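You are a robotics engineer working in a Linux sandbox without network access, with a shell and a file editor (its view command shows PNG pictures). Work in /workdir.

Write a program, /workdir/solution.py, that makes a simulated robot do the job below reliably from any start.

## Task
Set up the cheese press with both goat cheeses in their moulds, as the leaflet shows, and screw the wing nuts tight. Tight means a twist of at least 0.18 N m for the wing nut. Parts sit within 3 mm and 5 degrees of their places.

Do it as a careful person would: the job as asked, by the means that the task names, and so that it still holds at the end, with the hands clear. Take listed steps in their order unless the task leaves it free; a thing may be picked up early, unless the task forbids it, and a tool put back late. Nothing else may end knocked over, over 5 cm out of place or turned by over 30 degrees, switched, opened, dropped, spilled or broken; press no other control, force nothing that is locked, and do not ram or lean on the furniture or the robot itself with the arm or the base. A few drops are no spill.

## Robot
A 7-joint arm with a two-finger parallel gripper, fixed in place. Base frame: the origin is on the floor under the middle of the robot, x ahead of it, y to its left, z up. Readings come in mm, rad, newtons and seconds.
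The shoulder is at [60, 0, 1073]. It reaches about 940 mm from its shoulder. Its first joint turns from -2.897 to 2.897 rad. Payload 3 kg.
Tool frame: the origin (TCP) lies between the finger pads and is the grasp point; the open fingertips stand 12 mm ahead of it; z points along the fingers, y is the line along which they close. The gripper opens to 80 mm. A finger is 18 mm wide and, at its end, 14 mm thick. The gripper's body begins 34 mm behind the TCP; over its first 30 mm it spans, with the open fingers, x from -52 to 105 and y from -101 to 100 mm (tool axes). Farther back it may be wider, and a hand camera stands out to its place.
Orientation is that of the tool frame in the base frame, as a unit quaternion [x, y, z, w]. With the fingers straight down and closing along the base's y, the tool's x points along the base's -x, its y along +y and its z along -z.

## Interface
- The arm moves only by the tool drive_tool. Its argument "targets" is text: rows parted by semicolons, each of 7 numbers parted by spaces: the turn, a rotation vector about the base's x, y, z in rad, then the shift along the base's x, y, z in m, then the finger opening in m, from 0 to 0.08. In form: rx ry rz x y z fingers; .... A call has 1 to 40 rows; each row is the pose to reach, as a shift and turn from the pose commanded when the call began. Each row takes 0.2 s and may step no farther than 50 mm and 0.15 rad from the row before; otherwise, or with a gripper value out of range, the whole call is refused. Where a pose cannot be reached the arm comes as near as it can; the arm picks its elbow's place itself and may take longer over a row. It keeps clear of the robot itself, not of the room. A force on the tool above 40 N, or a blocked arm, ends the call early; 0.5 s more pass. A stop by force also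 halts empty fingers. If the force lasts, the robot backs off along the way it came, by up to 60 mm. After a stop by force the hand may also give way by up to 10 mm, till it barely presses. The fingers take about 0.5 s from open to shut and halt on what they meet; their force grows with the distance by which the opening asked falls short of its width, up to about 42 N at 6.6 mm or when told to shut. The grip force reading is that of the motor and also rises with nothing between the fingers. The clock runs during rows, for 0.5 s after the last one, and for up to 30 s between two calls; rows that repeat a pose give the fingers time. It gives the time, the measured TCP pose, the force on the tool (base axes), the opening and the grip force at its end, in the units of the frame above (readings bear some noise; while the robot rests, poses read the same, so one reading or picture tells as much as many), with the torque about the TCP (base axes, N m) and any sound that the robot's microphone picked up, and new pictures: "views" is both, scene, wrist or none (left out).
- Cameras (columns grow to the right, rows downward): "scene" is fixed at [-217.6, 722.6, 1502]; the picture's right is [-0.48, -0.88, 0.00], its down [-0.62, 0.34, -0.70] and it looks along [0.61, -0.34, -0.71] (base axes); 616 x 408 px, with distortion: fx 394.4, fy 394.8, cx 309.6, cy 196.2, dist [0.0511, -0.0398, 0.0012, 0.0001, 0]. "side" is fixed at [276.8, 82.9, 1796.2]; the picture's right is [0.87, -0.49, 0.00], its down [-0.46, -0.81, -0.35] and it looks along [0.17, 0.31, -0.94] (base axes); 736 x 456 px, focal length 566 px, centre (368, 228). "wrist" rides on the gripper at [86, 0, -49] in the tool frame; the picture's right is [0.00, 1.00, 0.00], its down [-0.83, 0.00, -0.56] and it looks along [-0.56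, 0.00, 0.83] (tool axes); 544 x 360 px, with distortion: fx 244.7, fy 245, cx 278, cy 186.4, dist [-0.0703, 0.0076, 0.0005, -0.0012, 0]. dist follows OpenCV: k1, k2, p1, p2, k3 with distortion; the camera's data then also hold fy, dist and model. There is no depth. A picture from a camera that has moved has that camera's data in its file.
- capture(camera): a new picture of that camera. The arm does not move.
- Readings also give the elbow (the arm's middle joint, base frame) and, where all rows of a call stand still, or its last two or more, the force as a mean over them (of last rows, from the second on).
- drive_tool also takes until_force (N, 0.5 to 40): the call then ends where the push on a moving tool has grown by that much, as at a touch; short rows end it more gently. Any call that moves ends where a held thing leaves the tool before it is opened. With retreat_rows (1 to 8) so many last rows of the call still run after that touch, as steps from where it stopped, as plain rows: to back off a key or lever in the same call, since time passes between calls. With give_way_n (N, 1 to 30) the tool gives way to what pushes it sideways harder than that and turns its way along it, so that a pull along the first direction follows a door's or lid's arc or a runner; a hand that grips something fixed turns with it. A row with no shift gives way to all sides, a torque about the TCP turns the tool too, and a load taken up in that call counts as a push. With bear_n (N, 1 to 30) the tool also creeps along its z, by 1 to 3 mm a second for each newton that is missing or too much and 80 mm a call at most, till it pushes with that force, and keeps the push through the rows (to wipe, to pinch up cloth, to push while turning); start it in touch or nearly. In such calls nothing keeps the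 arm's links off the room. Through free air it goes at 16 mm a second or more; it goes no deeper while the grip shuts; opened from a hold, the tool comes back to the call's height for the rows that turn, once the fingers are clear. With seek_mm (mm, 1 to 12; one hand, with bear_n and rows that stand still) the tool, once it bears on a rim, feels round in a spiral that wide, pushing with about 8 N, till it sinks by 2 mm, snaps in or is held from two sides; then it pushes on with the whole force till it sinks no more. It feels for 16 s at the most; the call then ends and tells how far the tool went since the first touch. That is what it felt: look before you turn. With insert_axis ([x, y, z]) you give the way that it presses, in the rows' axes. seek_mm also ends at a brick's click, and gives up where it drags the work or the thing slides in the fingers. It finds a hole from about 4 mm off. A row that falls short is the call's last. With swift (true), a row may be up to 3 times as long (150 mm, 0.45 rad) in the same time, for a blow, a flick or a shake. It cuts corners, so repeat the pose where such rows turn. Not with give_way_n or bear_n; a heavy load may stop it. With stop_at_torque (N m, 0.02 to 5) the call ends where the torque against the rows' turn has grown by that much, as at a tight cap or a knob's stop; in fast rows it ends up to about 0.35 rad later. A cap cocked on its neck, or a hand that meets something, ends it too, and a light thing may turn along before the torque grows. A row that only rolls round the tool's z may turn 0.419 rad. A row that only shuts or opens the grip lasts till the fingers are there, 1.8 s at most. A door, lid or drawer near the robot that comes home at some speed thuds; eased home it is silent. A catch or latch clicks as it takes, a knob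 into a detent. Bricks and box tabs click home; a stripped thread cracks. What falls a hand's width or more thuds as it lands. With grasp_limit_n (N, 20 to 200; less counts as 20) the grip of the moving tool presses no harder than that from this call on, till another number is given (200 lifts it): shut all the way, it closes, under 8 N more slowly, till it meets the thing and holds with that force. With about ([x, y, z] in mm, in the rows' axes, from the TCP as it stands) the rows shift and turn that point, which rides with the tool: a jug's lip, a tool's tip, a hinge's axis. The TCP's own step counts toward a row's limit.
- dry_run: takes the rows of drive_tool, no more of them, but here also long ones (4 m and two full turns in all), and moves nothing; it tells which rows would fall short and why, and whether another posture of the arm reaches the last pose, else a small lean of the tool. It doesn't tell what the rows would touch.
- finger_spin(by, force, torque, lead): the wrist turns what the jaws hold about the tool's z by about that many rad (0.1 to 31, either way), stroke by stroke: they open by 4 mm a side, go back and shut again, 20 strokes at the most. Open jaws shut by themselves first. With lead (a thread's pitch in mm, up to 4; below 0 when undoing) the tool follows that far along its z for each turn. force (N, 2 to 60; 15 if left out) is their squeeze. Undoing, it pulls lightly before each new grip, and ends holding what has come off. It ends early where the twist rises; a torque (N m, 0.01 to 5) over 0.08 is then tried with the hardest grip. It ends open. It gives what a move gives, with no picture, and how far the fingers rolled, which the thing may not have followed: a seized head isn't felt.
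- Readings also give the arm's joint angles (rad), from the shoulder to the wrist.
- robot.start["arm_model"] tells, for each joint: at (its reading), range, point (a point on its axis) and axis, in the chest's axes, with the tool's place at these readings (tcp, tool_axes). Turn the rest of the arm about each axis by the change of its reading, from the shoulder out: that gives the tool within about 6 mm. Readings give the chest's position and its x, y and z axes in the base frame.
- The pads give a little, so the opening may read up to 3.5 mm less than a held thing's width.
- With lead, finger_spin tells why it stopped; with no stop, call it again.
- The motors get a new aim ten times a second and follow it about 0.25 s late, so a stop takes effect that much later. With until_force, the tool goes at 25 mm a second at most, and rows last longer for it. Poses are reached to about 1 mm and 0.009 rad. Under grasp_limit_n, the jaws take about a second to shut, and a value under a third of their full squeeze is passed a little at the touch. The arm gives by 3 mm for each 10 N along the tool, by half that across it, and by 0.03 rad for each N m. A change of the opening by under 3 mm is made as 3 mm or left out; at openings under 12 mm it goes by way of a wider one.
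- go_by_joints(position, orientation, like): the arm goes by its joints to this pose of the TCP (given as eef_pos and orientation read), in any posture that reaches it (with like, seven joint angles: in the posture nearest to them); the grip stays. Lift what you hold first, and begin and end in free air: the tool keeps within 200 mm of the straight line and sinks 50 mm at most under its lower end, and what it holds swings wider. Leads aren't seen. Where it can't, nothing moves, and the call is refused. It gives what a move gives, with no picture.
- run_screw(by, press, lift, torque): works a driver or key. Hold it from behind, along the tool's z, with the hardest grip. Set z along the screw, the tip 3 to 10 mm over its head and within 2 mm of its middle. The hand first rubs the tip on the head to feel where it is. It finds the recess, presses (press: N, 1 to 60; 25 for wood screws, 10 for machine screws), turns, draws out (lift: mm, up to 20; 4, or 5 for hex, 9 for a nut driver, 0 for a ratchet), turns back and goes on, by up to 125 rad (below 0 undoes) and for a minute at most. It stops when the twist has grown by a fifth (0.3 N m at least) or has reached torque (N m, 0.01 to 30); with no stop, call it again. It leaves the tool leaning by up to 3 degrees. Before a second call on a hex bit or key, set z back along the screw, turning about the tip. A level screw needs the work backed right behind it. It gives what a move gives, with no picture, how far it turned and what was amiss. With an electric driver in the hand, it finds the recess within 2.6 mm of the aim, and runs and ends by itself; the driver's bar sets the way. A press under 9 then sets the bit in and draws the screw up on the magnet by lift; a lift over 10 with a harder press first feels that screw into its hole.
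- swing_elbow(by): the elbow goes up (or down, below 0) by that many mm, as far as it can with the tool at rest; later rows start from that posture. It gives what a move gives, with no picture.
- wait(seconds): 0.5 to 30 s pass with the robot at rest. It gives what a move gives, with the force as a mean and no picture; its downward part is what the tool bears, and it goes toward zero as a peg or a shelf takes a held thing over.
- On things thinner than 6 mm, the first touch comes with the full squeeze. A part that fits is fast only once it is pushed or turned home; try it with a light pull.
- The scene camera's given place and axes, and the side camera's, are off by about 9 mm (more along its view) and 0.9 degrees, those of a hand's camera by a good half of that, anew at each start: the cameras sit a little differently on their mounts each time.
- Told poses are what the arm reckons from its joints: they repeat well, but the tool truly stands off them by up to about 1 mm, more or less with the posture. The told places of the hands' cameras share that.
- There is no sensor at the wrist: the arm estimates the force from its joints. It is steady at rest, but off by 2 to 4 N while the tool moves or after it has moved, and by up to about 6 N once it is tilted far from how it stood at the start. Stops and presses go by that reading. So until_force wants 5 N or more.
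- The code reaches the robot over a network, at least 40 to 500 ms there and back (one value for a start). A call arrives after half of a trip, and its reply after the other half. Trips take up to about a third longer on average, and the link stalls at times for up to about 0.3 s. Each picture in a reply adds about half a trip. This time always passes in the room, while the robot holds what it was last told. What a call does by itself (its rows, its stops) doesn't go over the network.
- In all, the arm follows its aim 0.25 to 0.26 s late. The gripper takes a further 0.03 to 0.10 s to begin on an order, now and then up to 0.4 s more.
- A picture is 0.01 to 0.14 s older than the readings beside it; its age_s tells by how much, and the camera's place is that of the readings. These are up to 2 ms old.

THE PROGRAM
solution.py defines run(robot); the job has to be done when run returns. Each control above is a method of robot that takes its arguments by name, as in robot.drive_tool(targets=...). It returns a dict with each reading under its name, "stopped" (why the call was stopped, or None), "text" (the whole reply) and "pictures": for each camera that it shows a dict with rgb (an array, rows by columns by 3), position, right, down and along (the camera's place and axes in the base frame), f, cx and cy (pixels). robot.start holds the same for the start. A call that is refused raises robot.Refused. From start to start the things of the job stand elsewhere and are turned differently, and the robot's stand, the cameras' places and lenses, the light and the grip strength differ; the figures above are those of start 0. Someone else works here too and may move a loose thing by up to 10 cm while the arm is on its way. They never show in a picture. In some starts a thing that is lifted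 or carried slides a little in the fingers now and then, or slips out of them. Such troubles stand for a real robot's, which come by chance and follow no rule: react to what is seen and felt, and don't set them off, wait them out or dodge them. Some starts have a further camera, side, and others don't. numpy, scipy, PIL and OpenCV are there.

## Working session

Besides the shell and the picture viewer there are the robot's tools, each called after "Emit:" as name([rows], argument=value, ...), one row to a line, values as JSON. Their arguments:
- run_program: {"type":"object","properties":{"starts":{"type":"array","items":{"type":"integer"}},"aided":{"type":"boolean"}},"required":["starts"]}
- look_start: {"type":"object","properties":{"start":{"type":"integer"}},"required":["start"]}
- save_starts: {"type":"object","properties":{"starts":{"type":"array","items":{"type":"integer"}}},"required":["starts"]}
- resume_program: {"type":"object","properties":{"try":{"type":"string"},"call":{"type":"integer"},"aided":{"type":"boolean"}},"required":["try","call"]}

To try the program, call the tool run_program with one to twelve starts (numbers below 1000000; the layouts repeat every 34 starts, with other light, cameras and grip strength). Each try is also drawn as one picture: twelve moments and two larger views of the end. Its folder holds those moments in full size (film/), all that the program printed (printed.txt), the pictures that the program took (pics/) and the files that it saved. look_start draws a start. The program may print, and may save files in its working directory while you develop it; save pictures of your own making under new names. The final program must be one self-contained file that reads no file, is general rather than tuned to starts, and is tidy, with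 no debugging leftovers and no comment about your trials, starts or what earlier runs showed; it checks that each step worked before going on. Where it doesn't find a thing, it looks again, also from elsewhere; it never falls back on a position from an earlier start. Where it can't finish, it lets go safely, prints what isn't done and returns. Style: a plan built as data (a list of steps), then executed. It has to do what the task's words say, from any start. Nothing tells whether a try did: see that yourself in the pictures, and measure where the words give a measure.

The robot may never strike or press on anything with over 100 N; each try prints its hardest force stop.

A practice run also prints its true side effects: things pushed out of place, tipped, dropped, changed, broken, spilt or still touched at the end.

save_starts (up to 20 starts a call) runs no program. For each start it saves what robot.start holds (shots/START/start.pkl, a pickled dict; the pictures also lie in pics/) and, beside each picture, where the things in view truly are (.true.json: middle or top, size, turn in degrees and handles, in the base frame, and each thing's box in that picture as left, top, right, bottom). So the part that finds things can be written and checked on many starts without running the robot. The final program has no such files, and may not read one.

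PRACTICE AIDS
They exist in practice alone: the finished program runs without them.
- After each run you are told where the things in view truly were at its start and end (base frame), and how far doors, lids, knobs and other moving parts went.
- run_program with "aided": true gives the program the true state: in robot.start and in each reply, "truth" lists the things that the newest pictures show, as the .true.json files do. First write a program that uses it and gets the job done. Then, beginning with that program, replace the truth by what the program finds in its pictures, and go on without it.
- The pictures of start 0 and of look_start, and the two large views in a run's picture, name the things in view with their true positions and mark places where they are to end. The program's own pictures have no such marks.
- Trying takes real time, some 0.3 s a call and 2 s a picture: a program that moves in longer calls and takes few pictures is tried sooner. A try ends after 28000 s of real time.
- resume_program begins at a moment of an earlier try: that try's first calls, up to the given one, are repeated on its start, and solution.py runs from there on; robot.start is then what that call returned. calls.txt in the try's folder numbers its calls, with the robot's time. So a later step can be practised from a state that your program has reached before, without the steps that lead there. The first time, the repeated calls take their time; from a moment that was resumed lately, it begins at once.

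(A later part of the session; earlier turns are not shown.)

```bash
cd /workdir && cat src/f_room.py src/g_bench.py src/h_grips.py
```

```text
# ---------------------------------------------------------------- keeping clear

def shell(front, back, spacing):
    """Points on the skin of a block between two rectangles, each given as (x0, x1, y0, y1, z)."""
    front, back = np.array(front, float), np.array(back, float)
    depths = np.linspace(0, 1, int(abs(back[4] - front[4]) / spacing) + 2)
    points = []
    for t in depths:
        x0, x1, y0, y1, z = front + (back - front) * t
        points += [(x, y, z) for x in np.linspace(x0, x1, int((x1 - x0) / spacing) + 2)
                   for y in np.linspace(y0, y1, int((y1 - y0) / spacing) + 2)
                   if t in (0, 1) or x in (x0, x1) or y in (y0, y1)]
    return np.array(points)


FINGER_SKIN = np.vstack([shell((-9, 9, 0, 14, 12), (-9, 9, 0, 15, -6), 5),
                         shell((-10, 10, 4, 16, -8), (-10.5, 10.5, 2, 26, -34), 8)])
BODY_SKIN = np.vstack([shell((-20, 20, -101, 101, -34), (-31, 31, -102, 102, -100), 11),
                       shell((-52, -20, -17, 17, -40), (-52, -20, -17, 17, -85), 11),
                       shell((-34, 34, -102, 102, -105), (-45, 45, -95, 95, -150), 25),
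                       shell((-45, 45, -45, 45, -105), (-55, 55, -55, 55, -260), 30),
                       NOMINAL_MOUNT(shell((-14, 14, -14, 14, 1), (-14, 14, -14, 14, -27), 10)),
                       np.linspace((86, 0, -58), (30, 0, -88), 8)])
BALL = unit(np.array([(x, y, z) for x in (-1, 0, 1) for y in (-1, 0, 1) for z in (-1, 0) if x or y or z], float))


def placed(points, poses):
    return points @ np.array([pose.R.T for pose in poses]) + np.array([pose.p for pose in poses])[:, None]


def column(body, pose, xy, grow):
    """The heights at which upright lines through xy enter and leave a convex body."""
    normals = body.planes[:, :3] @ pose.R.T
    rest = xy @ normals[:, :2].T + (body.planes[:, 3] - normals @ pose.p - grow)
    level = -rest / np.where(np.abs(normals[:, 2]) < 1e-6, 1e-6, normals[:, 2])
    roof = normals[:, 2] > -1e-6
    return level[..., ~roof].max(-1), level[..., roof].min(-1)


def finger_points(poses, opening):
    skin = FINGER_SKIN + Y * opening / 2
    return placed(np.vstack([skin, skin * (1, -1, 1)]), poses)


class Relief:
    """The height of everything on the table. What is clear of it may also rise or sink there straight.

    unknown is how high things may stand that are not among those given."""
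    CELL = 1.5
    MARGINS = np.array([0, 1.5, 3, 4.5, 6, 9, 12, 18])

    def __init__(self, things, table_z, unknown=0.0):
        self.table_z = table_z
        corners = np.vstack([[(600, 0, 0)]] + [t.pose(t.shape.corners) for t in things])[:, :2]
        self.origin = corners.min(0) - 30
        top = np.full(((corners.max(0) + 30 - self.origin) / self.CELL).astype(int), table_z + unknown, np.float32)
        for thing in things:
            for body, *hollows in thing.shape.solids:
                cells = ((thing.pose(body.corners)[:, :2] - self.origin) / self.CELL).astype(int)
                window = tuple(slice(a, b + 2) for a, b in zip(cells.min(0), cells.max(0)))
                xy = np.moveaxis(np.mgrid[window], 0, -1) * self.CELL + self.origin
                low, high = column(body, thing.pose, xy, 0.3)
                for hollow in hollows:
                    floor, roof = column(hollow, thing.pose, xy, 0.3)
                    high = np.where((roof >= high - 0.01) & (hollow.distance(
                        thing.pose.inv()(np.dstack([xy, high - 3]))) < -0.5), floor, high)
                top[window] = np.maximum(top[window], np.where(high > low, high - 0.3, 0))
        discs = [cv2.getStructuringElement(cv2.MORPH_ELLIPSE, (2 * round(m / self.CELL) + 1,) * 2) for m in self.MARGINS]
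        self.tops = np.stack([cv2.dilate(top, disc) for disc in discs], -1)

    def heights(self, points):
        cells = np.rint((points[..., :2] - self.origin) / self.CELL).astype(int).clip(0, np.array(self.tops.shape[:2]) - 1)
        return self.tops[cells[..., 0], cells[..., 1]]

    def room(self, points, above=np.inf):
        """For each set of points, the widest margin that it keeps (-1 if none); upward, no more than above."""
        gaps = (points[..., 2:] - self.heights(points)).min(-2)
        return np.r_[-1, self.MARGINS][(gaps >= np.minimum(self.MARGINS, above).clip(0.7)).sum(-1)]

    def finger_room(self, poses, opening, above=1.0):
        return self.room(finger_points(poses, opening), above)

    def shortfall(self, points, margin=1):
        """For each set of points, how far it must rise to just touch the heights widened by MARGINS[margin]."""
        return (self.heights(points)[..., margin] - points[..., 2]).max(-1)

    def arm_room(self, arm, poses):
        """Joint angles for the poses, their distance from the stops, and the margin kept by hand and forearm."""
        joints, slack = arm.solve(poses)
        points = arm.chain(joints)[3]
        links = [points[:, 4:5] + (points[:, 3:4] - points[:, 4:5]) * t + BALL * 85 for t in (0, 0.3, 0.6)]
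        return joints, slack, self.room(np.concatenate([placed(BODY_SKIN, poses)] + links, 1))


def route(hand, goal, relief, load=None, pace=38.0):
    """Poses that take the tool up, across and down to the goal, clear of everything; load: points it carries."""
    here = hand.pose
    change = np.degrees(hand.arm.solve([goal])[0][0] - hand.joints)
    twist = change[6] - change[0] - change[2]
    inward = unit((hand.arm.shoulder - (here.p + goal.p) / 2) * (1, 1, 0))
    lowest = max(here.p[2], goal.p[2])
    far = np.linalg.norm((goal.p - here.p)[:2]) > 100
    for rise, detour in sorted(((r, d) for r in (0, 15, 30, 50, 75, 100, 130, 170, 230, 300) for d in (0, 80, 160, -100)),
                               key=lambda way: way[0] + abs(way[1])):
        top, over = (pose.shifted(Z * (lowest + rise - pose.p[2])) for pose in (here, goal))
        across = between(top, over, pace, twist, ease=True)
        bows = np.sin(np.linspace(0, np.pi, len(across) + 1)[1:]) * min(abs(detour), 8 * len(across)) * np.sign(detour)
        across = [pose.shifted(inward * bow) for pose, bow in zip(across, bows)]
        fine = [step for a, b in zip([top] + across, across) for step in between(a, b, 13)]
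        points = finger_points(fine, hand.opening)
        if load is not None:
            points = np.concatenate([points, placed(load, fine)], 1)
        if relief.room(points).min() < 12 or (far and points[..., 2].min() < relief.table_z + LOOSE_HEIGHT):
            continue
        joints, slack, room = relief.arm_room(hand.arm, fine)
        if slack.min() > 0.02 and room.min() >= 12 and np.abs(np.diff(joints, axis=0)).max(initial=0) < 1:
            up = between(here, top, pace, ease=True) if top.p[2] - here.p[2] > 1 else []
            down = between(over, goal, pace, ease=True) if over.p[2] - goal.p[2] > 1 else []
            return up + across + down
    return None


def viewpoint(arm, target, distance, yaw, lean):
    """The tool pose that aims the camera at the target; lean tips the fingers away from the robot."""
    R = turn(Z, arm.azimuth(target)) @ turn(Y, -lean) @ turn(Z, yaw) @ DOWN
    return Pose(R, target - R @ NOMINAL_MOUNT(Z * distance))


# ---------------------------------------------------------------- what stands where

INVENTORY = {"leaflet": 1, "mould board": 1, "curd board": 1, "pan": 1, "mould": 2, "cheese": 2, "bar": 1,
             "follower": 2, "nut": 2}


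class Bench:
    """The things on the table, kept up to date from the hand camera's pictures."""

    def __init__(self, hand):
        self.hand, self.arm, self.palette = hand, hand.arm, Palette()
        self.things, self.views, self.table_z = [], [], TABLE_Z
        self.base = None

    def of_kind(self, kind):
        return [t for t in self.things if t.kind == kind]

    def others(self, thing):
        return [t for t in self.things if t is not thing]

    def relief(self, without=None):
        return Relief(self.others(without), self.table_z)

    def ground(self, p):
        """A level pose on the table under p, turned as the press is."""
        return Pose(turn(Z, heading(self.base.pose.R[:, 0])), (p[0], p[1], self.table_z))

    def go(self, goal, relief=None, load=None, opening=None):
        """Move to the goal and take a picture there."""
        self.hand.opening = self.hand.opening if opening is None else opening
        way = route(self.hand, goal, relief or self.relief(), load)
        if way is None:
            raise Setback("there is no clear way for the hand")
        stopped = self.hand.drive(way + [goal], views="wrist")
        if stopped:
            raise Setback(f"the hand was stopped on its way ({stopped})")
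        self.views.append(self.hand.look())
        return self.views[-1]

    def look_at(self, target, distance, relief=None, unlike=(), subject=None):
        """Take a picture of the target, from about that far and from another side than the poses in unlike."""
        relief = relief or self.relief()
        poses = [viewpoint(self.arm, target, distance * k, yaw, lean) for k in (1, 1.25, 1.6, 2.1)
                 for yaw in range(-80, 190, 20) for lean in (-20, 0, 20, 40)]
        joints, slack, room = relief.arm_room(self.arm, poses)
        eyes = np.array([pose(NOMINAL_MOUNT.p) for pose in poses]) - target
        costs = np.linalg.norm(eyes, axis=1) / distance * 2 + 0.25 * np.abs(joints - self.hand.joints).max(1)
        costs += 4 * (0.72 - unit(eyes)[:, 2]).clip(0)
        for pose in unlike:
            costs += 6 * (unit(eyes) @ unit(pose(NOMINAL_MOUNT.p) - target) - 0.7).clip(0)
        clear = (slack > 0.2) & (room >= 18) & (relief.finger_room(poses, OPEN, np.inf) >= 18)
        order = [i for i in np.argsort(costs) if clear[i]]
        if subject:
            points = subject.pose(subject.shape.core)
            shown = {i: unhidden(points, eyes[i] + target, self.others(subject)).mean() for i in order[:40]}
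            order = sorted(shown, key=lambda i: costs[i] - 3 * shown[i])
        for i in order[:6]:
            if route(self.hand, poses[i], relief):
                return self.go(poses[i], relief, opening=OPEN)
        raise Setback("there is no place to look from")

    def overlook(self, zones, yaw, lean):
        """Take a picture of each zone from above everything."""
        ceiling = Relief([], self.table_z, LEAFLET_H)
        for zone in sorted(zones, key=lambda z: np.linalg.norm(z - self.hand.pose.p)):
            poses = [viewpoint(self.arm, zone, distance, yaw, lean) for distance in range(300, 640, 10)]
            slack = self.arm.solve(poses)[1]
            high = [pose for pose, s in zip(poses, slack) if pose.p[2] > self.table_z + LEAFLET_H + 42 and s > 0.05]
            relief = self.relief() if self.of_kind("leaflet") else ceiling
            if high and route(self.hand, high[0], relief):
                self.go(high[0], relief, opening=OPEN)

    def find_base(self):
        ceiling = Relief([], self.table_z, LEAFLET_H)
        self.hand.line(self.hand.pose.shifted(Z * max(1100 - self.hand.pose.p[2], 1)))
        for azimuth, radius in ((15, 430), (-25, 480), (55, 480), (15, 620), (-70, 430), (100, 430)):
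            spot = self.arm.shoulder * (1, 1, 0) + turn(Z, azimuth) @ X * radius
            self.go(self.arm.upright_at(spot + Z * 1130), ceiling)
            middle = Pose(turn(Z, azimuth), spot * 1.1 + Z * TABLE_Z)
            for base in Search("base", self.views[-2:], [], self.palette, middle, (380, 560)).find(1):
                away = base.pose.R[:, 1] @ (base.pose.p - self.arm.shoulder) > 0
                base.pose = Pose(turn(Z, heading(base.pose.R[:, 0]) + 180 * (not away)), (*base.pose.p[:2], TABLE_Z))
                return base
        raise Setback("the press's base is nowhere to be seen")

    def survey(self):
        """Find the base, learn on it how the camera sits, and find everything else."""
        self.base = self.find_base()
        self.things = [self.base]
        zones = self.base.pose([(-290, 40, 0), (0, 40, 0), (270, 50, 0)])
        self.overlook(zones, 0, 0)
        self.overlook(zones, 140, 20)
        fit([self.base], self.views, reaches=(20, 16, 12, 9, 6, 4, 3, 2), mount=self.hand.mount)
        self.palette.adapt(self.base, self.views)
        self.complete(["leaflet"])
        far_views, close = list(self.views), []
        relief = Relief(self.things, self.table_z, LOOSE_HEIGHT if self.of_kind("leaflet") else LEAFLET_H)
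        for _ in range(3):
            close.append(self.look_at(self.base.pose(Z * 45), 210, relief, [view.tool() for view in close]))
        fit([self.base], self.views, reaches=(8, 6, 4, 3, 2, 2, 1.5, 1, 1), mount=self.hand.mount)
        if support(self.base, close)[0] < 0.45:
            raise Setback("the pictures of the base do not agree with one another")
        self.views = far_views
        self.complete(INVENTORY)

    def missing(self, kinds):
        return [kind for kind in kinds if len(self.of_kind(kind)) < INVENTORY[kind]]

    def search(self, kinds, middle, reach):
        for kind in self.missing(kinds):
            search = Search(kind, self.views[-9:], self.things, self.palette, self.ground(middle), reach)
            self.things += search.find(INVENTORY[kind] - len(self.of_kind(kind)))

    def complete(self, kinds):
        """Search the pictures for what is missing of these kinds, and take more of them while anything is."""
        for zones, yaw, lean in (([], 0, 0), ([(-300, 60), (0, 90), (290, 70)], 70, 10),
                                 ([(-380, 150), (-330, -120), (0, -140), (330, -120), (380, 150)], -30, 10)):
            if self.missing(kinds):
                self.overlook([self.base.pose((u, v, 0)) for u, v in zones], yaw, lean)
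                self.search(kinds, self.base.pose(Y * 40), (570, 330))

    def refit(self, thing, hold, held):
        """Fit a thing to the pictures, and tell how well the latest bears it out (None: it does not show there)."""
        others = self.others(thing) + list(held)
        if support(thing, self.views[-1:], others)[1] < 2 * thing.shape.radius:
            return None
        trial = Thing(thing.kind, thing.pose)
        fit([trial], best_views(thing, self.views), others, (3, 2, 1.4, 1, 1), hold)
        share = support(trial, self.views[-1:], others)[0]
        if share > 0.35:
            thing.pose = trial.pose
        return share

    def review(self, thing, hold=3.0, held=()):
        """Check in the latest picture that the thing is where it was."""
        share = self.refit(thing, hold, held)
        if share is not None and share < 0.4:
            thing.quality = 0.0
            raise Setback(f"the {thing.kind} is not where it was")

    def inspect(self, thing):
        """Look at a thing closely from two sides, and tell whether it is about where it was."""
        self.views = []
        for _ in range(2):
            self.look_at(thing.centre(), 130 + 0.6 * thing.shape.radius, None, [v.tool() for v in self.views], thing)
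        upright = KINDS[thing.kind].sections and thing.pose.tilt() < 40
        poses = leanings(thing.kind, thing.pose) if upright else [thing.pose] + attitudes(thing.kind, thing.centre())
        found = best_fit(thing.kind, poses, self.views, self.others(thing), self.palette)
        if found.quality > 0.48:
            thing.pose, thing.quality = found.pose, found.quality
        return found.quality > 0.48

    def refind(self, thing):
        """Look for a thing that is not where it was: nearby first, then everywhere."""
        print(f"Looking for the {thing.kind} again.")
        known = self.others(thing)
        self.things, self.views = list(known), []
        try:
            relief = Relief(known, self.table_z, LOOSE_HEIGHT)
            for _ in range(3):
                self.look_at(thing.centre(), 270, relief, [view.tool() for view in self.views])
            self.search([thing.kind], thing.centre(), [150 + thing.shape.radius] * 2)
            self.complete([thing.kind])
        finally:
            found = self.things[len(known):]
            self.things = known + [thing] + found[1:]
        if not found:
            raise Setback(f"the {thing.kind} is nowhere to be seen")
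        thing.pose, thing.quality = found[0].pose, found[0].quality

    def locate(self, thing):
        """Bring a thing's pose up to date, wherever it has got to."""
        if thing.quality == 0 or not self.inspect(thing):
            thing.quality = 0.0
            self.refind(thing)
            if not self.inspect(thing):
                thing.quality = 0.0
                raise Setback(f"what looked like the {thing.kind} is not it")

    def clearings(self, thing):
        """Level spots beside and before the press with room for the thing, those on the boards and near the robot first."""
        spots = self.base.pose([(x, y, 0) for x in range(-360, 361, 30) for y in range(-120, 91, 30)])
        disc = [turn(Z, a) @ X * r for r in np.linspace(0, thing.shape.radius + 20, 6) for a in range(0, 360, 15)]
        relief = self.relief(thing)
        heights = relief.heights(spots[:, None] + disc)
        spots[:, 2] = heights[..., 0].mean(1)
        spots = spots[(heights[..., 3].max(1) - heights[..., 0].min(1) < 2.5) & (spots[:, 2] < self.table_z + BOARD_H + 3)]
        hands = [[self.arm.upright_at(spot + Z * 16, yaw) for spot in spots] for yaw in (0, 90)]
        cramped = sum(relief.arm_room(self.arm, poses)[2] < 9 for poses in hands if poses)
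        reach = np.linalg.norm((spots - self.arm.shoulder)[:, :2], axis=1)
        return spots[np.argsort(np.abs(reach - 560) - 25 * spots[:, 2] + 400 * cramped)[:6]]


# ---------------------------------------------------------------- ways to hold the parts

class Grip:
    """The tool's pose in a part's frame, the width that it holds there, and how little it is liked.

    A low grip has the fingertips just over the ground, which they feel for."""

    def __init__(self, pose, width, cost=0.0, gap=7.0, low=False):
        self.pose, self.width, self.cost, self.opening, self.low = pose, width, cost, width + 2 * gap, low


def pinch(x, y, tips, yaw, pitch):
    """Fingers from above, leaning by pitch about the line on which they close, with their lowest corner at tips."""
    R, lean = turn(Z, yaw) @ DOWN @ turn(Y, pitch), np.radians(pitch)
    return Pose(R, (x, y, tips + 7 * np.cos(lean) + 9 * abs(np.sin(lean))) - 5 * R[:, 2])


def grips_for(thing, relief):
    if thing.kind == "nut":
        return nut_grips(thing, relief)
    if thing.kind == "pan":
        return [Grip(pinch(x, side * 38, 6, yaw, pitch), 2, (pitch / 15) ** 2 + abs(x) / 3, gap) for x in (0, -4, 4)
                for side in SIDES for yaw in (0, 180) for pitch in range(-40, 41, 10) for gap in (6, 3.5)]
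    if thing.kind == "bar":
        return [Grip(pinch(x * side, 0, 3, 90 + 90 * side, pitch), 30, (pitch / 15) ** 2 + abs(x - 28) / 20)
                for x in range(-56, 57, 14) for side in SIDES for pitch in range(-40, 41, 10)]
    width, tips = {"mould": (56, MOULD_H - 18), "cheese": (46, CHEESE_H - 14), "follower": (22, FOLLOWER_H - 15)}[thing.kind]
    if thing.pose.tilt() < 40:
        return [Grip(pinch(0, 0, tips, yaw, pitch), width, (pitch / 18) ** 2 + 7 / gap, gap)
                for yaw in range(0, 360, 15) for pitch in range(-60, 61, 10) for gap in (7, 3.5)]
    level = heading(thing.pose.R[2])
    return [Grip(pinch(0, 0, tips - 3, level + yaw, pitch), width) for yaw in (0, 180) for pitch in range(-180, 180, 5)]


def nut_grips(nut, relief):
    """Level pinches of a nut as it lies: across its wing tips, or across its boss between the wings.

    A wing tip that touches the ground slips from under leaning fingers, so these stay upright for it."""
    skin, wings = nut.pose(nut.shape.points), unit(nut.pose.R[:, 0] * (1, 1, 0))
    rolled = abs(nut.pose.R[2, 0]) > 0.1
    grips = []
    for points, line, steepest in ((skin, wings, 5 if rolled else 45), (skin[nut.shape.owner == 0], np.cross(wings, Z), 50)):
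        reach = points @ line
        sides = points[reach > reach.max() - 0.4], points[reach < reach.min() + 0.4]
        middle, width = (sides[0].mean(0) + sides[1].mean(0)) / 2, np.ptp(reach)
        pitches = np.arange(-steepest, steepest + 1, 5).repeat(2)
        tools = [pinch(*middle[:2], middle[2] - 10, heading(line) + 90 + 180 * (i % 2), pitch)
                 for i, pitch in enumerate(pitches)]
        for gap in (10.0, 6.0, 3.0):
            swept = np.concatenate([finger_points(tools, width + 2 * g) for g in (0, gap)], 1)
            for tool, pitch, rise in zip(tools, pitches, (relief.shortfall(swept) + 1.2).clip(0)):
                tool = tool.shifted(Z * rise)
                hold = min(np.minimum(9 - abs(x), 12 - z).max() for x, _, z in (tool.inv()(side).T for side in sides))
                if hold > 2:
                    cost = 8 / hold + (pitch / 45) ** 2 + 3 / gap + 0.1 * abs(pitch) * (steepest < 10)
                    grips.append(Grip(nut.pose.inv() @ tool, width, cost, gap, rise > 0))
    return grips
```

```bash
cd /workdir && cat src/i_moves.py src/j_screw.py src/k_job.py
```

```text
# ---------------------------------------------------------------- picking up and putting down

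class Goal:
    """Where a part is to go.

    seats(): the poses that will do, which follow the guides as these are seen afresh; drop: how far above
    its seat the part may be let go; slack: how far above it may come to rest; press: how far it may sink on."""

    def __init__(self, seats, guides=(), drop=0.0, slack=3.0, press=6.0):
        self.seats, self.guides, self.drop, self.slack, self.press = seats, guides, drop, slack, press


class Mover:
    """Carries one part at a time."""
    SHIFTS = [(0, 0, 0), (0, 0, 0), (1.5, 0, 0), (-1.5, 0, 0), (0, 1.5, 0), (0, -1.5, 0)]

    def __init__(self, bench):
        self.bench, self.hand = bench, bench.hand
        self.held = self.in_hand = self.width = None

    def strain(self, tools, opening, relief):
        """A cost for each tool pose: low where there is room and the joints are free, infinite where it can't be."""
        costs = np.full(len(tools), np.inf)
        fingers = relief.finger_room(tools, opening)
        fit_for = [i for i, tool in enumerate(tools) if fingers[i] >= 1.5 and tool.R[2, 2] < 0.2]
        if fit_for:
            slack, room = relief.arm_room(self.hand.arm, [tools[i] for i in fit_for])[1:]
            cost = 6 / fingers[fit_for] + 15 / room.clip(1) + 0.35 / slack.clip(0.01, 0.8)
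            costs[fit_for] = np.where((room >= 4.5) & (slack > 0.03), cost, np.inf)
        return costs

    def landing(self, seats, in_hand, width, relief, drop):
        """The cheapest of the seats for a part so held: its cost, its index, and the tool's pose for letting go."""
        tools = [seat @ in_hand.inv() for seat in seats]
        rises = (relief.shortfall(finger_points(tools, width + RELEASE)) + 2).clip(0, drop)
        tools = [tool.shifted(Z * rise) for tool, rise in zip(tools, rises)]
        costs = self.strain(tools, width + RELEASE, relief) + rises / 10
        return costs.min(), costs.argmin(), tools[costs.argmin()]

    def choose(self, thing, goal):
        """The grip that serves best both to take the thing and to bring it to the goal, if any does."""
        around, without, seats = self.bench.relief(), self.bench.relief(thing), goal.seats()
        grips = grips_for(thing, without)
        costs = np.array([grip.cost for grip in grips])
        for opening in {grip.opening for grip in grips}:
            group = [i for i, grip in enumerate(grips) if grip.opening == opening]
            costs[group] += self.strain([thing.pose @ grips[i].pose for i in group], opening, around)
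        best, choice = np.inf, None
        for i in np.argsort(costs)[:250]:
            if seats and costs[i] + 1.5 < best:
                cost = costs[i] + self.landing(seats, grips[i].pose.inv(), grips[i].width, without, goal.drop)[0]
                if cost < best:
                    best, choice = cost, grips[i]
        return choice

    def rest(self, thing, attitudes):
        """The goal of lying in a clearing in one of the attitudes, with its top toward the robot if it is on its side."""
        seats = []
        for spot in self.bench.clearings(thing):
            for R in attitudes:
                inward = self.hand.arm.azimuth(spot) + 180 - heading(R[:, 2])
                for yaw in range(0, 360, 30) if R[2, 2] > 0.9 or R[2, 2] < -0.9 else (0, -30, 30):
                    turned = turn(Z, inward + yaw) @ R
                    offset = np.r_[(turned @ thing.shape.centre)[:2], (thing.shape.corners @ turned[2]).min()]
                    seats.append(Pose(turned, spot - offset))
        return Goal(lambda: seats, drop=8.0, slack=8.0)

    def take(self, thing, grip):
        hand, bench = self.hand, self.bench
        tool = thing.pose @ grip.pose
        rise = thing.pose(thing.shape.corners)[:, 2].max() + 14 - finger_points([tool], grip.opening)[..., 2].min()
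        bench.go(tool.shifted(Z * rise), opening=grip.opening)
        bench.review(thing)
        tool = thing.pose @ grip.pose
        above, short = tool.shifted(Z * (rise - 3)), tool.shifted(Z * 2 * grip.low)
        stopped = hand.drive(between(hand.pose, above, 10) + between(above, short, 10) + [short], until_force=8)
        bench.views = []
        if grip.low and not stopped:
            hand.line(tool.shifted(-Z * 6), 1.0, until_force=6)
            hand.line(Pose(tool.R, (*tool.p[:2], hand.pose.p[2] + 0.8)))
        if hand.pose.p[2] > tool.p[2] + 3:
            raise Setback(f"the fingers met something on their way down to the {thing.kind}")
        self.squeeze(thing.kind, grip.width)
        if not -4.5 < hand.width - grip.width < 2.5 or hand.width < 1:
            raise Setback(f"the fingers closed to {hand.width:.0f} mm on the {thing.kind}, not to {grip.width:.0f} mm")
        self.held, self.width, self.in_hand = thing, hand.width, hand.pose.inv() @ thing.pose
        bench.things.remove(thing)
        stopped = hand.line(hand.pose.shifted(Z * 20), 6)
        if stopped or not self.holding():
            raise Setback(f"the {thing.kind} did not come up with the hand")

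    def squeeze(self, kind, width):
        """Cheese is held just firmly enough to be carried, and the thin mould with half the force."""
        if kind != "cheese":
            self.hand.grip(0, grasp_limit_n=20 if kind == "mould" else 200)
            return
        for short in (1.2, 1.7, 2.2, 2.7):
            self.hand.drive([self.hand.pose] * 4, [width + 4] + [width - short] * 3)
            if self.hand.reply["gripper_force"] > 2.5:
                return
        raise Setback("the fingers feel no cheese between them")

    def holding(self):
        return self.hand.reply["gripper_force"] > 1 and self.hand.width > max(self.width - 5, 1)

    def examine(self):
        """See from the latest picture how the held part sits in the fingers, where it may have slid."""
        thing, views = self.held, [self.hand.look()]
        thing.pose = expected = self.hand.pose @ self.in_hand
        fit([thing], views, (), (3, 2, 1.4, 1, 1), hold=8)
        thing.quality = support(thing, views)[0]
        for x, z, pitch in np.ndindex(3, 4, 3):
            if thing.quality < 0.62:
                slid = self.hand.pose @ Pose(turn(Y, 12 * pitch - 12), (6 * x - 6, 0, 5 * z - 5)) @ self.hand.pose.inv()
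                trial = Thing(thing.kind, slid @ expected)
                fit([trial], views, (), (5, 4, 3, 2, 1.4, 1, 1), hold=2)
                share = support(trial, views)[0]
                if share > thing.quality + 0.05:
                    thing.pose, thing.quality = trial.pose, share
        if thing.quality < 0.4 or not self.holding():
            raise Setback(f"the {thing.kind} has slipped in the fingers")
        self.in_hand = self.hand.pose.inv() @ thing.pose

    def put(self, goal):
        """Lower the held part onto the best of the goal's seats, trying anew where it sticks, and let it go."""
        hand, bench, thing = self.hand, self.bench, self.held
        relief = bench.relief()
        cost, index, tool = self.landing(goal.seats(), self.in_hand, self.width, relief, goal.drop)
        if cost == np.inf:
            raise Setback(f"the {thing.kind} can't be put down as it is held")
        load = self.in_hand(thing.shape.skin)
        hover = tool.shifted(Z * (max(relief.shortfall(tool(load), 4), 0) + 8))
        bench.go(hover, relief, load)
        for shift in self.SHIFTS:
            self.examine()
            for guide in goal.guides:
                bench.review(guide, 20, [thing])
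            seat = goal.seats()[index]
            cost, _, tool = self.landing([seat], self.in_hand, self.width, bench.relief(), goal.drop)
            if cost == np.inf:
                raise Setback(f"the {thing.kind} can't be put down as it now sits in the fingers")
            tool = tool.shifted(np.array(shift))
            above = tool.shifted(Z * max(hand.pose.p[2] - tool.p[2], 3))
            near = tool.shifted(Z * 3)
            hand.line(above, 8, settle=0)
            hand.drive(between(above, near, 8) + between(near, tool.shifted(-Z * goal.press), 1.2), until_force=8)
            if hand.pose.p[2] - tool.p[2] < goal.slack:
                return self.let_go(seat)
            if not self.holding():
                raise Setback(f"the {thing.kind} left the fingers short of its place")
            print(f"The {thing.kind} stuck {hand.pose.p[2] - tool.p[2]:.0f} mm above its place.")
            hand.line(above, 8, views="wrist")
            bench.views = [hand.look()]
        raise Setback(f"the {thing.kind} does not go down into its place")

    def let_go(self, seat):
        hand, thing = self.hand, self.held
        hand.grip(self.width + RELEASE + 2)
        thing.pose, self.held = seat, None
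        self.bench.things.append(thing)
        hand.line(hand.pose.shifted(Z * 45), 12, views="wrist")
        self.bench.views = [hand.look()]

    def recover(self):
        """After a setback, set down what is still held and bring the empty hand up."""
        hand, thing = self.hand, self.held
        if thing and self.holding():
            upright = (hand.pose @ self.in_hand).tilt() < 40
            try:
                return self.put(self.rest(thing, [np.eye(3)] * upright + [(hand.pose @ self.in_hand).R]))
            except Setback as setback:
                print(f"While setting it down: {setback}.")
        if thing:
            if self.holding():
                hand.line(Pose(hand.pose.R, (*hand.pose.p[:2], self.bench.table_z + 10)), 5, until_force=8)
            thing.pose, thing.quality, self.held = hand.pose @ self.in_hand, 0.0, None
            thing.pose.p[2] = self.bench.table_z
            self.bench.things.append(thing)
        hand.grip(max(hand.width + RELEASE, 30))
        hand.line(hand.pose.shifted(Z * np.clip(self.bench.table_z + 150 - hand.pose.p[2], 1, 60)), 12)


# ---------------------------------------------------------------- turning the nuts

class Screwer:
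    """Turns a nut on its rod in strokes of half a turn, holding its boss from above."""
    WOUND_BACK, CLEAR_OF_WINGS, BOSS = 135.0, 56.0, 18.5

    def __init__(self, bench):
        self.bench, self.hand = bench, bench.hand
        self.start = self.at = self.aim = None

    def pose(self, at):
        """The tool's pose so many degrees into a stroke, following the thread."""
        return Pose(self.start.R @ turn(Z, at), self.start.p - Z * THREAD_PITCH * at / 360)

    def roll(self, to, pace):
        return [self.pose(at) for at in np.linspace(self.at, to, int(np.ceil(abs(to - self.at) / pace)) + 1)[1:]]

    def move(self, poses, openings=None, **options):
        stopped = self.hand.drive(poses, openings, self.aim, **options)
        self.aim = self.hand.pose if stopped else poses[-1]
        return stopped

    def seize(self, nut):
        hand = self.hand
        self.start = hand.arm.upright_at(nut.pose.p + Z * 14.5, self.WOUND_BACK)
        self.at = (heading(self.start.R[:, 0]) - heading(nut.pose.R[:, 0]) + 20) % 180 - 20
        self.start.p[2] += THREAD_PITCH * self.at / 360
        self.aim = self.pose(self.at)
        self.bench.go(self.aim.shifted(Z * 36), opening=self.CLEAR_OF_WINGS)
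        self.bench.review(nut)
        self.bench.views = []
        self.start.p[:2] = nut.pose.p[:2]
        self.aim = self.pose(self.at)
        if hand.line(self.aim, 10, until_force=8):
            raise Setback("the fingers met something on their way down to the nut")
        self.close()

    def close(self):
        self.hand.grip(0, grasp_limit_n=200)
        if abs(self.hand.width - self.BOSS) > 2.5:
            raise Setback(f"the fingers closed to {self.hand.width:.0f} mm, not on the nut's boss")

    def wind_back(self):
        self.start, self.at = self.start.shifted(-Z * THREAD_PITCH / 2), self.at - 180
        back = [Pose(self.start.R @ turn(Z, at), self.pose(self.at).p) for at in self.at + np.arange(7, -1, -1) * 22.5]
        rows = [self.aim] + back + back[-1:]
        if self.move(rows, [self.CLEAR_OF_WINGS] * len(rows)):
            raise Setback("the hand could not turn back around the nut")
        self.close()

    def turn(self, degrees, pace, twist):
        """Turn on by that much, at so many degrees a row; tell whether the twist grew by that much first."""
        while degrees > 0.5:
            if self.at > 179:
                self.wind_back()
            to = min(self.at + degrees, 180)
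            rows = self.roll(to, pace)[:39]
            stopped = self.move(rows + rows[-1:], stop_at_torque=twist)
            reached = (heading((self.start.R.T @ self.aim.R)[:, 0]) + 90) % 360 - 90
            degrees, self.at = degrees - (reached - self.at), reached
            if stopped and "torque" not in stopped:
                raise Setback(f"the nut could not be turned ({stopped})")
            if stopped:
                return True
        return False

    def release(self):
        self.move([self.aim] * 2, [self.CLEAR_OF_WINGS] * 2)
        self.hand.line(self.hand.pose.shifted(Z * 40), 12)


# ---------------------------------------------------------------- the job

LEVELS = {"pan": 15.0, "mould": 18.5, "cheese": 23.0, "follower": 57.0, "bar": 97.0, "nut": ROD_TOP - 5}
SPANS = {"pan": 0.0, "mould": SEAT_X, "cheese": SEAT_X, "follower": SEAT_X, "bar": 0.0, "nut": ROD_X}


class Job:
    """The steps of setting up the press. Each one checks its result and raises a Setback if it is amiss."""

    def __init__(self, robot):
        self.hand = Hand(robot)
        self.bench = Bench(self.hand)
        self.mover, self.screwer = Mover(self.bench), Screwer(self.bench)
        self.parts = {}

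    def survey(self):
        self.bench.survey()

    def seat(self, kind, side):
        """The place of a part in the press; what goes into a mould follows that mould."""
        base = self.bench.base.pose
        seat = Pose(base.R, base((side * SPANS[kind], 0, LEVELS[kind])))
        if kind in ("cheese", "follower"):
            seat.p[:2] = self.parts["mould", side].pose(Z * MOULD_H)[:2]
        return seat

    def goal(self, kind, side):
        spins = (0, 180) if kind in ("pan", "bar") else range(0, 360, 15)
        guide = self.parts["mould", side] if kind in ("cheese", "follower") else self.bench.base
        leeway = {"cheese": dict(drop=45.0, press=0.0), "follower": dict(drop=10.0), "nut": dict(slack=2.0, press=0.0)}
        return Goal(lambda: [self.seat(kind, side) @ Pose(turn(Z, spin)) for spin in spins], [guide], **leeway.get(kind, {}))

    def seated(self, thing, side):
        """Whether a part, as last seen, is in its place. A nut is so anywhere on its rod."""
        seat = self.seat(thing.kind, side)
        off = seat.inv()(thing.centre()) - thing.shape.centre
        askew = angle(thing.pose.R[:, 0], seat.R[:, 0]) if thing.kind in ("pan", "bar") else 0
        low = off[2] < 2.5 if thing.kind == "nut" else abs(off[2]) < 3
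        return np.hypot(*off[:2]) < 3 and low and min(askew, 180 - askew) < 4 and thing.pose.tilt() < 7

    def spare(self, kind):
        """The loose part of that kind that is nearest to the robot."""
        def loose():
            return [t for t in self.bench.of_kind(kind) if t not in self.parts.values()]
        if not loose():
            self.bench.complete([kind])
        if not loose():
            raise Setback(f"no {kind} is to be seen")
        return min(loose(), key=lambda t: np.linalg.norm(t.pose.p - self.hand.arm.shoulder))

    def stages(self, thing):
        """Goals on the way for a part that can't go straight to its place: turned toward upright, or only moved."""
        tilt = thing.pose.tilt()
        if thing.kind != "nut" and 40 < tilt < 135:
            yield self.mover.rest(thing, [np.eye(3)])
        if tilt > (105 if thing.kind == "nut" else 135):
            yield self.mover.rest(thing, [turn(X, 90) @ turn(Z, a) for a in range(0, 360, 180 if thing.kind == "nut" else 30)])
        yield self.mover.rest(thing, [np.eye(3)] * (tilt < 40) + [thing.pose.R])

    def place(self, kind, side):
        if (kind, side) not in self.parts:
            self.parts[kind, side] = self.spare(kind)
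        thing = self.parts[kind, side]
        if self.bench.base.quality == 0:
            self.bench.locate(self.bench.base)
        for _ in range(5):
            self.bench.locate(thing)
            if self.seated(thing, side):
                return
            final = self.goal(kind, side)
            ways = ((goal, self.mover.choose(thing, goal)) for goal in chain([final], self.stages(thing)))
            goal, grip = next((way for way in ways if way[1]), (None, None))
            if grip is None:
                del self.parts[kind, side]
                raise Setback(f"the {kind} lies where the fingers can't take it")
            self.mover.take(thing, grip)
            self.mover.put(goal)
            if goal is final and (self.bench.refit(thing, 3.0, ()) or 0) > 0.5 and self.seated(thing, side):
                return
        raise Setback(f"the {kind} does not stay in its place")

    def gap(self, side):
        """Look closely at a nut on its rod, and tell how far it is above the place of the bar's top."""
        nut, bar = self.parts["nut", side], self.parts["bar", 0]
        if not self.bench.inspect(nut) or not self.seated(nut, side):
            raise Setback("the nut is not on its rod")
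        self.bench.refit(bar, 3.0, ())
        return bar.pose.inv()(nut.pose.p)[2] - BAR_H

    def run_down(self, side):
        """Screw a nut down till it meets the bar, but no farther: alone it would only tip the bar."""
        gap = self.gap(side)
        while gap > 0.8:
            self.screwer.seize(self.parts["nut", side])
            stiff = self.screwer.turn(360 * (gap - 0.2) / THREAD_PITCH, 18, 0.6)
            self.screwer.release()
            self.parts["nut", side].pose = self.parts["nut", side].pose.shifted(-Z * gap * (not stiff))
            before, gap = gap, self.gap(side)
            if gap > max(0.8, before - 0.5):
                raise Setback("the nut does not go down its rod")
```

```bash
cd /workdir && cat dev/trace.py dev/mock.py dev/exp7.py dev/lib.py tmp/tr.py; ls runs shots 2>/dev/null | head -80
```

```text
# ---- dev only: record every call, log, checkpoints
import pickle as _pk, time as _tm, sys as _sys, os as _os
_LOG=open('log.txt','w'); _T0=_tm.time()
def log(*a):
    print('%4.0f'%(_tm.time()-_T0),*a,file=_LOG,flush=True)
def f1(v): return '['+' '.join('%.1f'%x for x in np.ravel(v))+']'
def fp(a,b):
    s=a.step_to(b); return 'd'+f1(s[3:])+' r'+f1(np.degrees(s[:3]))
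class Rec:
    def __init__(s,robot,n=0):
        s.robot,s.start,s.Refused,s.n,s.tape,s.truth=robot,robot.start,robot.Refused,n,[('start',{},robot.start)],[]
    def __getattr__(s,name):
        def call(**k):
            s.n+=1
            r=getattr(s.robot,name)(**k); s.tape.append((name,k,r))
            if r.get('truth'): s.truth=r['truth']
            o={a:b for a,b in k.items() if a!='targets'}
            rows=k['targets'].count(';')+1 if 'targets' in k else ''
            if 'eef_pos' in r: log(f'#{s.n}',name[:5],rows,o or '','t%.0f'%r['time_s'],f1(r['eef_pos']),'F'+f1(r['wrist_force']),'M%.2f'%r['moment'][2],'w%.1f g%.1f'%(r['grip_width'],r['gripper_force']),'q3 %.2f q7 %.2f'%(r['joint angles'][2],r['joint angles'][6]),r['stopped'] or '',*[f'{a}={r[a]}' for a in r if 'sound' in a])
            return r
        return call
    def save(s): _pk.dump(s.tape,open('tape.pkl','wb'))
_NAMES={'cheese press base':'base','whey pan':'pan','cheese mould':'mould','fresh goat cheese':'cheese','wooden follower':'follower','pressure bar':'bar','wing nut':'nut'}
def versus(rec,t):
    c=[x for x in rec.truth if _NAMES.get(x['name'])==t.kind]
    if not c: return ''
    x=min(c,key=lambda x:np.linalg.norm(x['centre']-t.centre()))
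    return 'err'+f1(t.centre()-x['centre'])+' tilt %.1f/%d'%(t.pose.tilt(),x['tilt'])
def save_state(rec,job,name,**extra):
    bench=job.bench; h=bench.hand
    _pk.dump(dict(n=rec.n,start={k:v for k,v in rec.start.items() if k!='pictures'},things=[(t.kind,t.pose.R,t.pose.p,t.quality,False) for t in bench.things],parts={k:bench.things.index(t) for k,t in job.parts.items() if t in bench.things},mount=(h.mount.error.R,h.mount.error.p),bias=(h.bias.R,h.bias.p),opening=h.opening,green=bench.palette.green,tints=bench.palette.tints,table_z=bench.table_z,**extra),open(f'state_{name}.pkl','wb'))
    log('STATE',name,'call',rec.n)
def load_state(robot,path):
    S=_pk.load(open(path,'rb')); rec=Rec(robot,S['n']); rec.start=S['start']; job=Job(rec); hand=job.hand; hand.mount.error=Pose(*S['mount']); hand.bias=Pose(*S['bias']); hand.opening=S['opening']; hand.read(robot.start)
    bench=job.bench; bench.palette.green,bench.palette.tints,bench.table_z=S['green'],S['tints'],S['table_z']
    for k,R,p,q,fx in S['things']:
        t=Thing(k,Pose(R,p)); t.quality=q; bench.things.append(t)
    bench.base=bench.of_kind('base')[0]
    job.parts={k:bench.things[i] for k,i in S.get('parts',{}).items()}
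    if 'parts' not in S:
        for t,x in zip(bench.things,S['things']):
            if x[4]: job.parts[t.kind,0 if t.kind in('pan','bar') else int(np.sign(bench.base.pose.inv()(t.pose.p)[0]))]=t
    return rec,job,S
def _wrap(cls,name,before=None,after=None):
    f=getattr(cls,name)
    def g(self,*a,**k):
        x=before(self,*a,**k) if before else None
        r=f(self,*a,**k)
        if after: after(self,x,r,*a,**k)
        return r
    setattr(cls,name,g)
def _att(t): return 'tilt %.0f roll %.0f'%(t.pose.tilt(),np.degrees(np.arcsin(t.pose.R[2,0])))
_wrap(Bench,'inspect',lambda s,t:t.pose,lambda s,p0,r,t:log('INSPECT',t.kind,r,'q%.2f'%t.quality,f1(t.centre()),fp(p0,t.pose),_att(t),versus(s.hand.robot,t)))
_wrap(Bench,'refit',lambda s,t,*a:t.pose,lambda s,p0,r,t,*a:log('REFIT',t.kind,r and 'q%.2f'%r,fp(p0,t.pose),versus(s.hand.robot,t)))
_wrap(Bench,'refind',None,lambda s,x,r,t:log('REFOUND',t.kind,'q%.2f'%t.quality,f1(t.centre()),_att(t)))
_wrap(Bench,'survey',None,lambda s,x,r:log('SURVEY','mount',fp(Pose(),s.hand.mount.error),'base',f1(s.base.pose.p),' '.join('%s:%.2f'%(t.kind[:4],t.quality) for t in s.things)))
_wrap(Mover,'choose',None,lambda s,x,g,t,goal:log('CHOOSE',t.kind,'final' if goal.guides else 'rest',g and 'w%.0f o%.0f c%.1f lean %.0f'%(g.width,g.opening,g.cost,angle((t.pose@g.pose).R[:,2],-Z))))
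_wrap(Mover,'examine',lambda s:s.in_hand,lambda s,h0,r:log('EXAM','q%.2f'%s.held.quality,fp(h0,s.in_hand)))
_wrap(Mover,'let_go',lambda s,seat:log('LETGO gap %.1f'%((s.hand.pose@s.in_hand).p[2]-seat.p[2]),'lean %.0f'%angle(s.hand.pose.R[:,2],-Z)))
_wrap(Job,'gap',None,lambda s,x,r,side:log('GAP',side,'%.2f'%r))
_wrap(Setback,'__init__',lambda s,*a:log('SETBACK',*a))
# kinematic mock: runs the program's logic with perfect knowledge and blank pictures
import sys,pickle,os,time,numpy as np
os.chdir('/workdir/tmp'); sys.path.insert(0,'/workdir')
import solution as S
from solution import Pose,Rotation,Z,X,Y,turn
class Mock:
    class Refused(Exception): pass
    def __init__(s,start,now=None):
        s.start=now or start; s.arm=S.Kinematics(start); r=s.start; s.pose=Pose(Rotation.from_quat(r['orientation']).as_matrix(),r['eef_pos']); s.w=80.; s.t=0; s.block=0; s.worst=9
        s.pic=dict(pickle.load(open('/workdir/shots/0/start.pkl','rb'))['pictures']['wrist']); s.pic['rgb']=s.pic['rgb']*0+128; s.pics=0
    def reply(s,views=None,stopped=None):
        q,sl=s.arm.solve([s.pose]); r={'time_s':s.t,'eef_pos':list(s.pose.p),'orientation':list(Rotation.from_matrix(s.pose.R).as_quat()),'grip_width':s.w,'gripper_force':10*(s.block>0),'wrist_force':[0,0,0],'moment':[0,0,0],'joint angles':list(q[0]),'stopped':stopped,'text':'','pictures':{}}
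        if sl[0]<0: print('UNREACHABLE',s.pose.p)
        if views:
            c=s.pose@S.NOMINAL_MOUNT; s.pics+=1; r['pictures']['wrist']=dict(s.pic,position=c.p,right=c.R[:,0],down=c.R[:,1],along=c.R[:,2])
        return r
    def capture(s,camera): return s.reply(camera)
    def wait(s,seconds): s.t+=seconds; return s.reply()
    def drive_tool(s,targets,views=None,**k):
        rows=np.array([r.split() for r in targets.split(';')],float); assert len(rows)<=40; prev=s.pose
        for r in rows:
            p=s.pose.nudged(r[:6]*(1,1,1,1e3,1e3,1e3)); d=prev.step_to(p); a=np.linalg.norm(d[:3]); roll=abs(d[:3]@p.R[:,2])>0.999*a
            assert np.linalg.norm(d[3:])<=50 and a<=(0.419 if roll else 0.15) and 0<=r[6]<=.08,(d,r); prev=p
        if k.get('until_force')==6 and len(rows)>3: p=p.shifted(Z*6)
        s.pose=p; s.w=max(rows[-1,6]*1000,s.block); s.t+=.2*len(rows)+.8
        if rows[-1,6]*1000>s.block+3: s.block=0
        return s.reply(views)
def stub(robot):
    S.support=lambda *a,**k:(0.8,1000.); S.fit=lambda *a,**k:None; S.Palette.match=lambda *a:1.0
    sq=S.Mover.__dict__.get('_sq') or S.Mover.squeeze; S.Mover._sq=sq
    def squeeze(self,kind,width): robot.block=max(width-1,2); self.hand.grip(0)
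    def close(self): robot.block=18; self.hand.grip(0)
    S.Screwer.close=close
    S.Mover.squeeze=squeeze
if __name__=='__main__':
    tape=pickle.load(open(sys.argv[1]+'/tape.pkl','rb')); n=int(sys.argv[2])
    robot=Mock(pickle.load(open('/workdir/shots/0/start.pkl','rb')),[r for a,k,r in tape][n]); stub(robot); t=time.time(); S.run(robot); print('mock done',robot.t,robot.pics,time.time()-t)
def run(robot):
    rec,job,S=load_state(robot,'/workdir/runs/009_start0/state_bar.pkl'); hand=job.hand
    try:
        for s in SIDES: job.place('nut',s)
        save_state(rec,job,'nuts')
        for s in SIDES: job.run_down(s)
        save_state(rec,job,'down')
        sc=job.screwer; sc.seize(job.parts['nut',1])
        for k in range(70):
            st=sc.turn(12,6,1.0); m=hand.reply['moment'][2]
            log('TW',k,'%.0f'%sc.at,'%.2f'%m,st,[(t['centre'][2],t['tilt']) for t in rec.truth if t['centre'][2]>775 and t['name'][-3:] in('nut','bar','wer','ese')])
            if st or m>0.9: break
    except Exception:
        import traceback; print(traceback.format_exc()[-900:])
    rec.save()
import sys,pickle,glob,time; sys.path[:0]=['/workdir/dev','/workdir/tmp']
exec(compile(''.join(open(f).read() for f in sorted(glob.glob('/workdir/src/[a-y]_*.py'))),'all','exec'))
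from mont import mont
np.set_printoptions(precision=3,suppress=True,linewidth=200)
def draw(things,view,s=4,crop=None,others=(),r=1):
    im=cv2.resize(view.rgb[...,::-1].astype(np.uint8),None,fx=s,fy=s,interpolation=cv2.INTER_CUBIC); al=[]
    for t in things:
        c=Contour(t,view,others); al.append(c.uv)
        for u in (c.uv+.5)*s-.5: cv2.circle(im,(int(round(u[0])),int(round(u[1]))),r,(0,0,255),-1)
    if crop:
        al=np.vstack(al)
        if len(al)==0: return im[:100,:100]*0
        c=(al.min(0)+al.max(0))/2*s; h=int((al.max(0)-al.min(0)).max()*s/2+crop*s)
        im=cv2.getRectSubPix(im,(2*h,2*h),tuple(map(float,c)))
    return im
def dataset(f,GT={}):
    if not GT: GT.update(pickle.load(open('/workdir/tmp/gt.pkl','rb')))
    D=pickle.load(open(f,'rb')); M=Mount(); M.error=Pose().nudged(GT[f][0])
    return [View(p,M,80) for n,p,t in D],[Thing(k,Pose(R,p)) for k,R,p,q,t in GT[f][1]],M
FILES=sorted(glob.glob('/workdir/runs/00[56]_start*/data.pkl'))
import json,glob,numpy as np
def truth(s):
    th={}
    for f in glob.glob(f'/workdir/shots/{s}/pics/*.true.json'):
        for t in json.load(open(f))['things']:
            th[(t['name'],tuple(t['centre']))]=t
    return list(th.values())
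runs:
003_start0
004_start24
005_start4
005_start6
006_start11
006_start13
006_start18
006_start19
006_start20
006_start26
006_start29
006_start31
006_start33
006_start7
006_start8
006_start9
007_start0
008_start0
009_start0
010_start0
011_start0
012_start0
013_start0
014_start0
015_start0
016_start0

shots:
0
1
10
11
12
13
14
15
16
17
18
19
2
20
21
22
23
24
25
26
27
28
29
3
30
31
32
33
34
35
36
37
38
39
4
5
6
7
8
9
```

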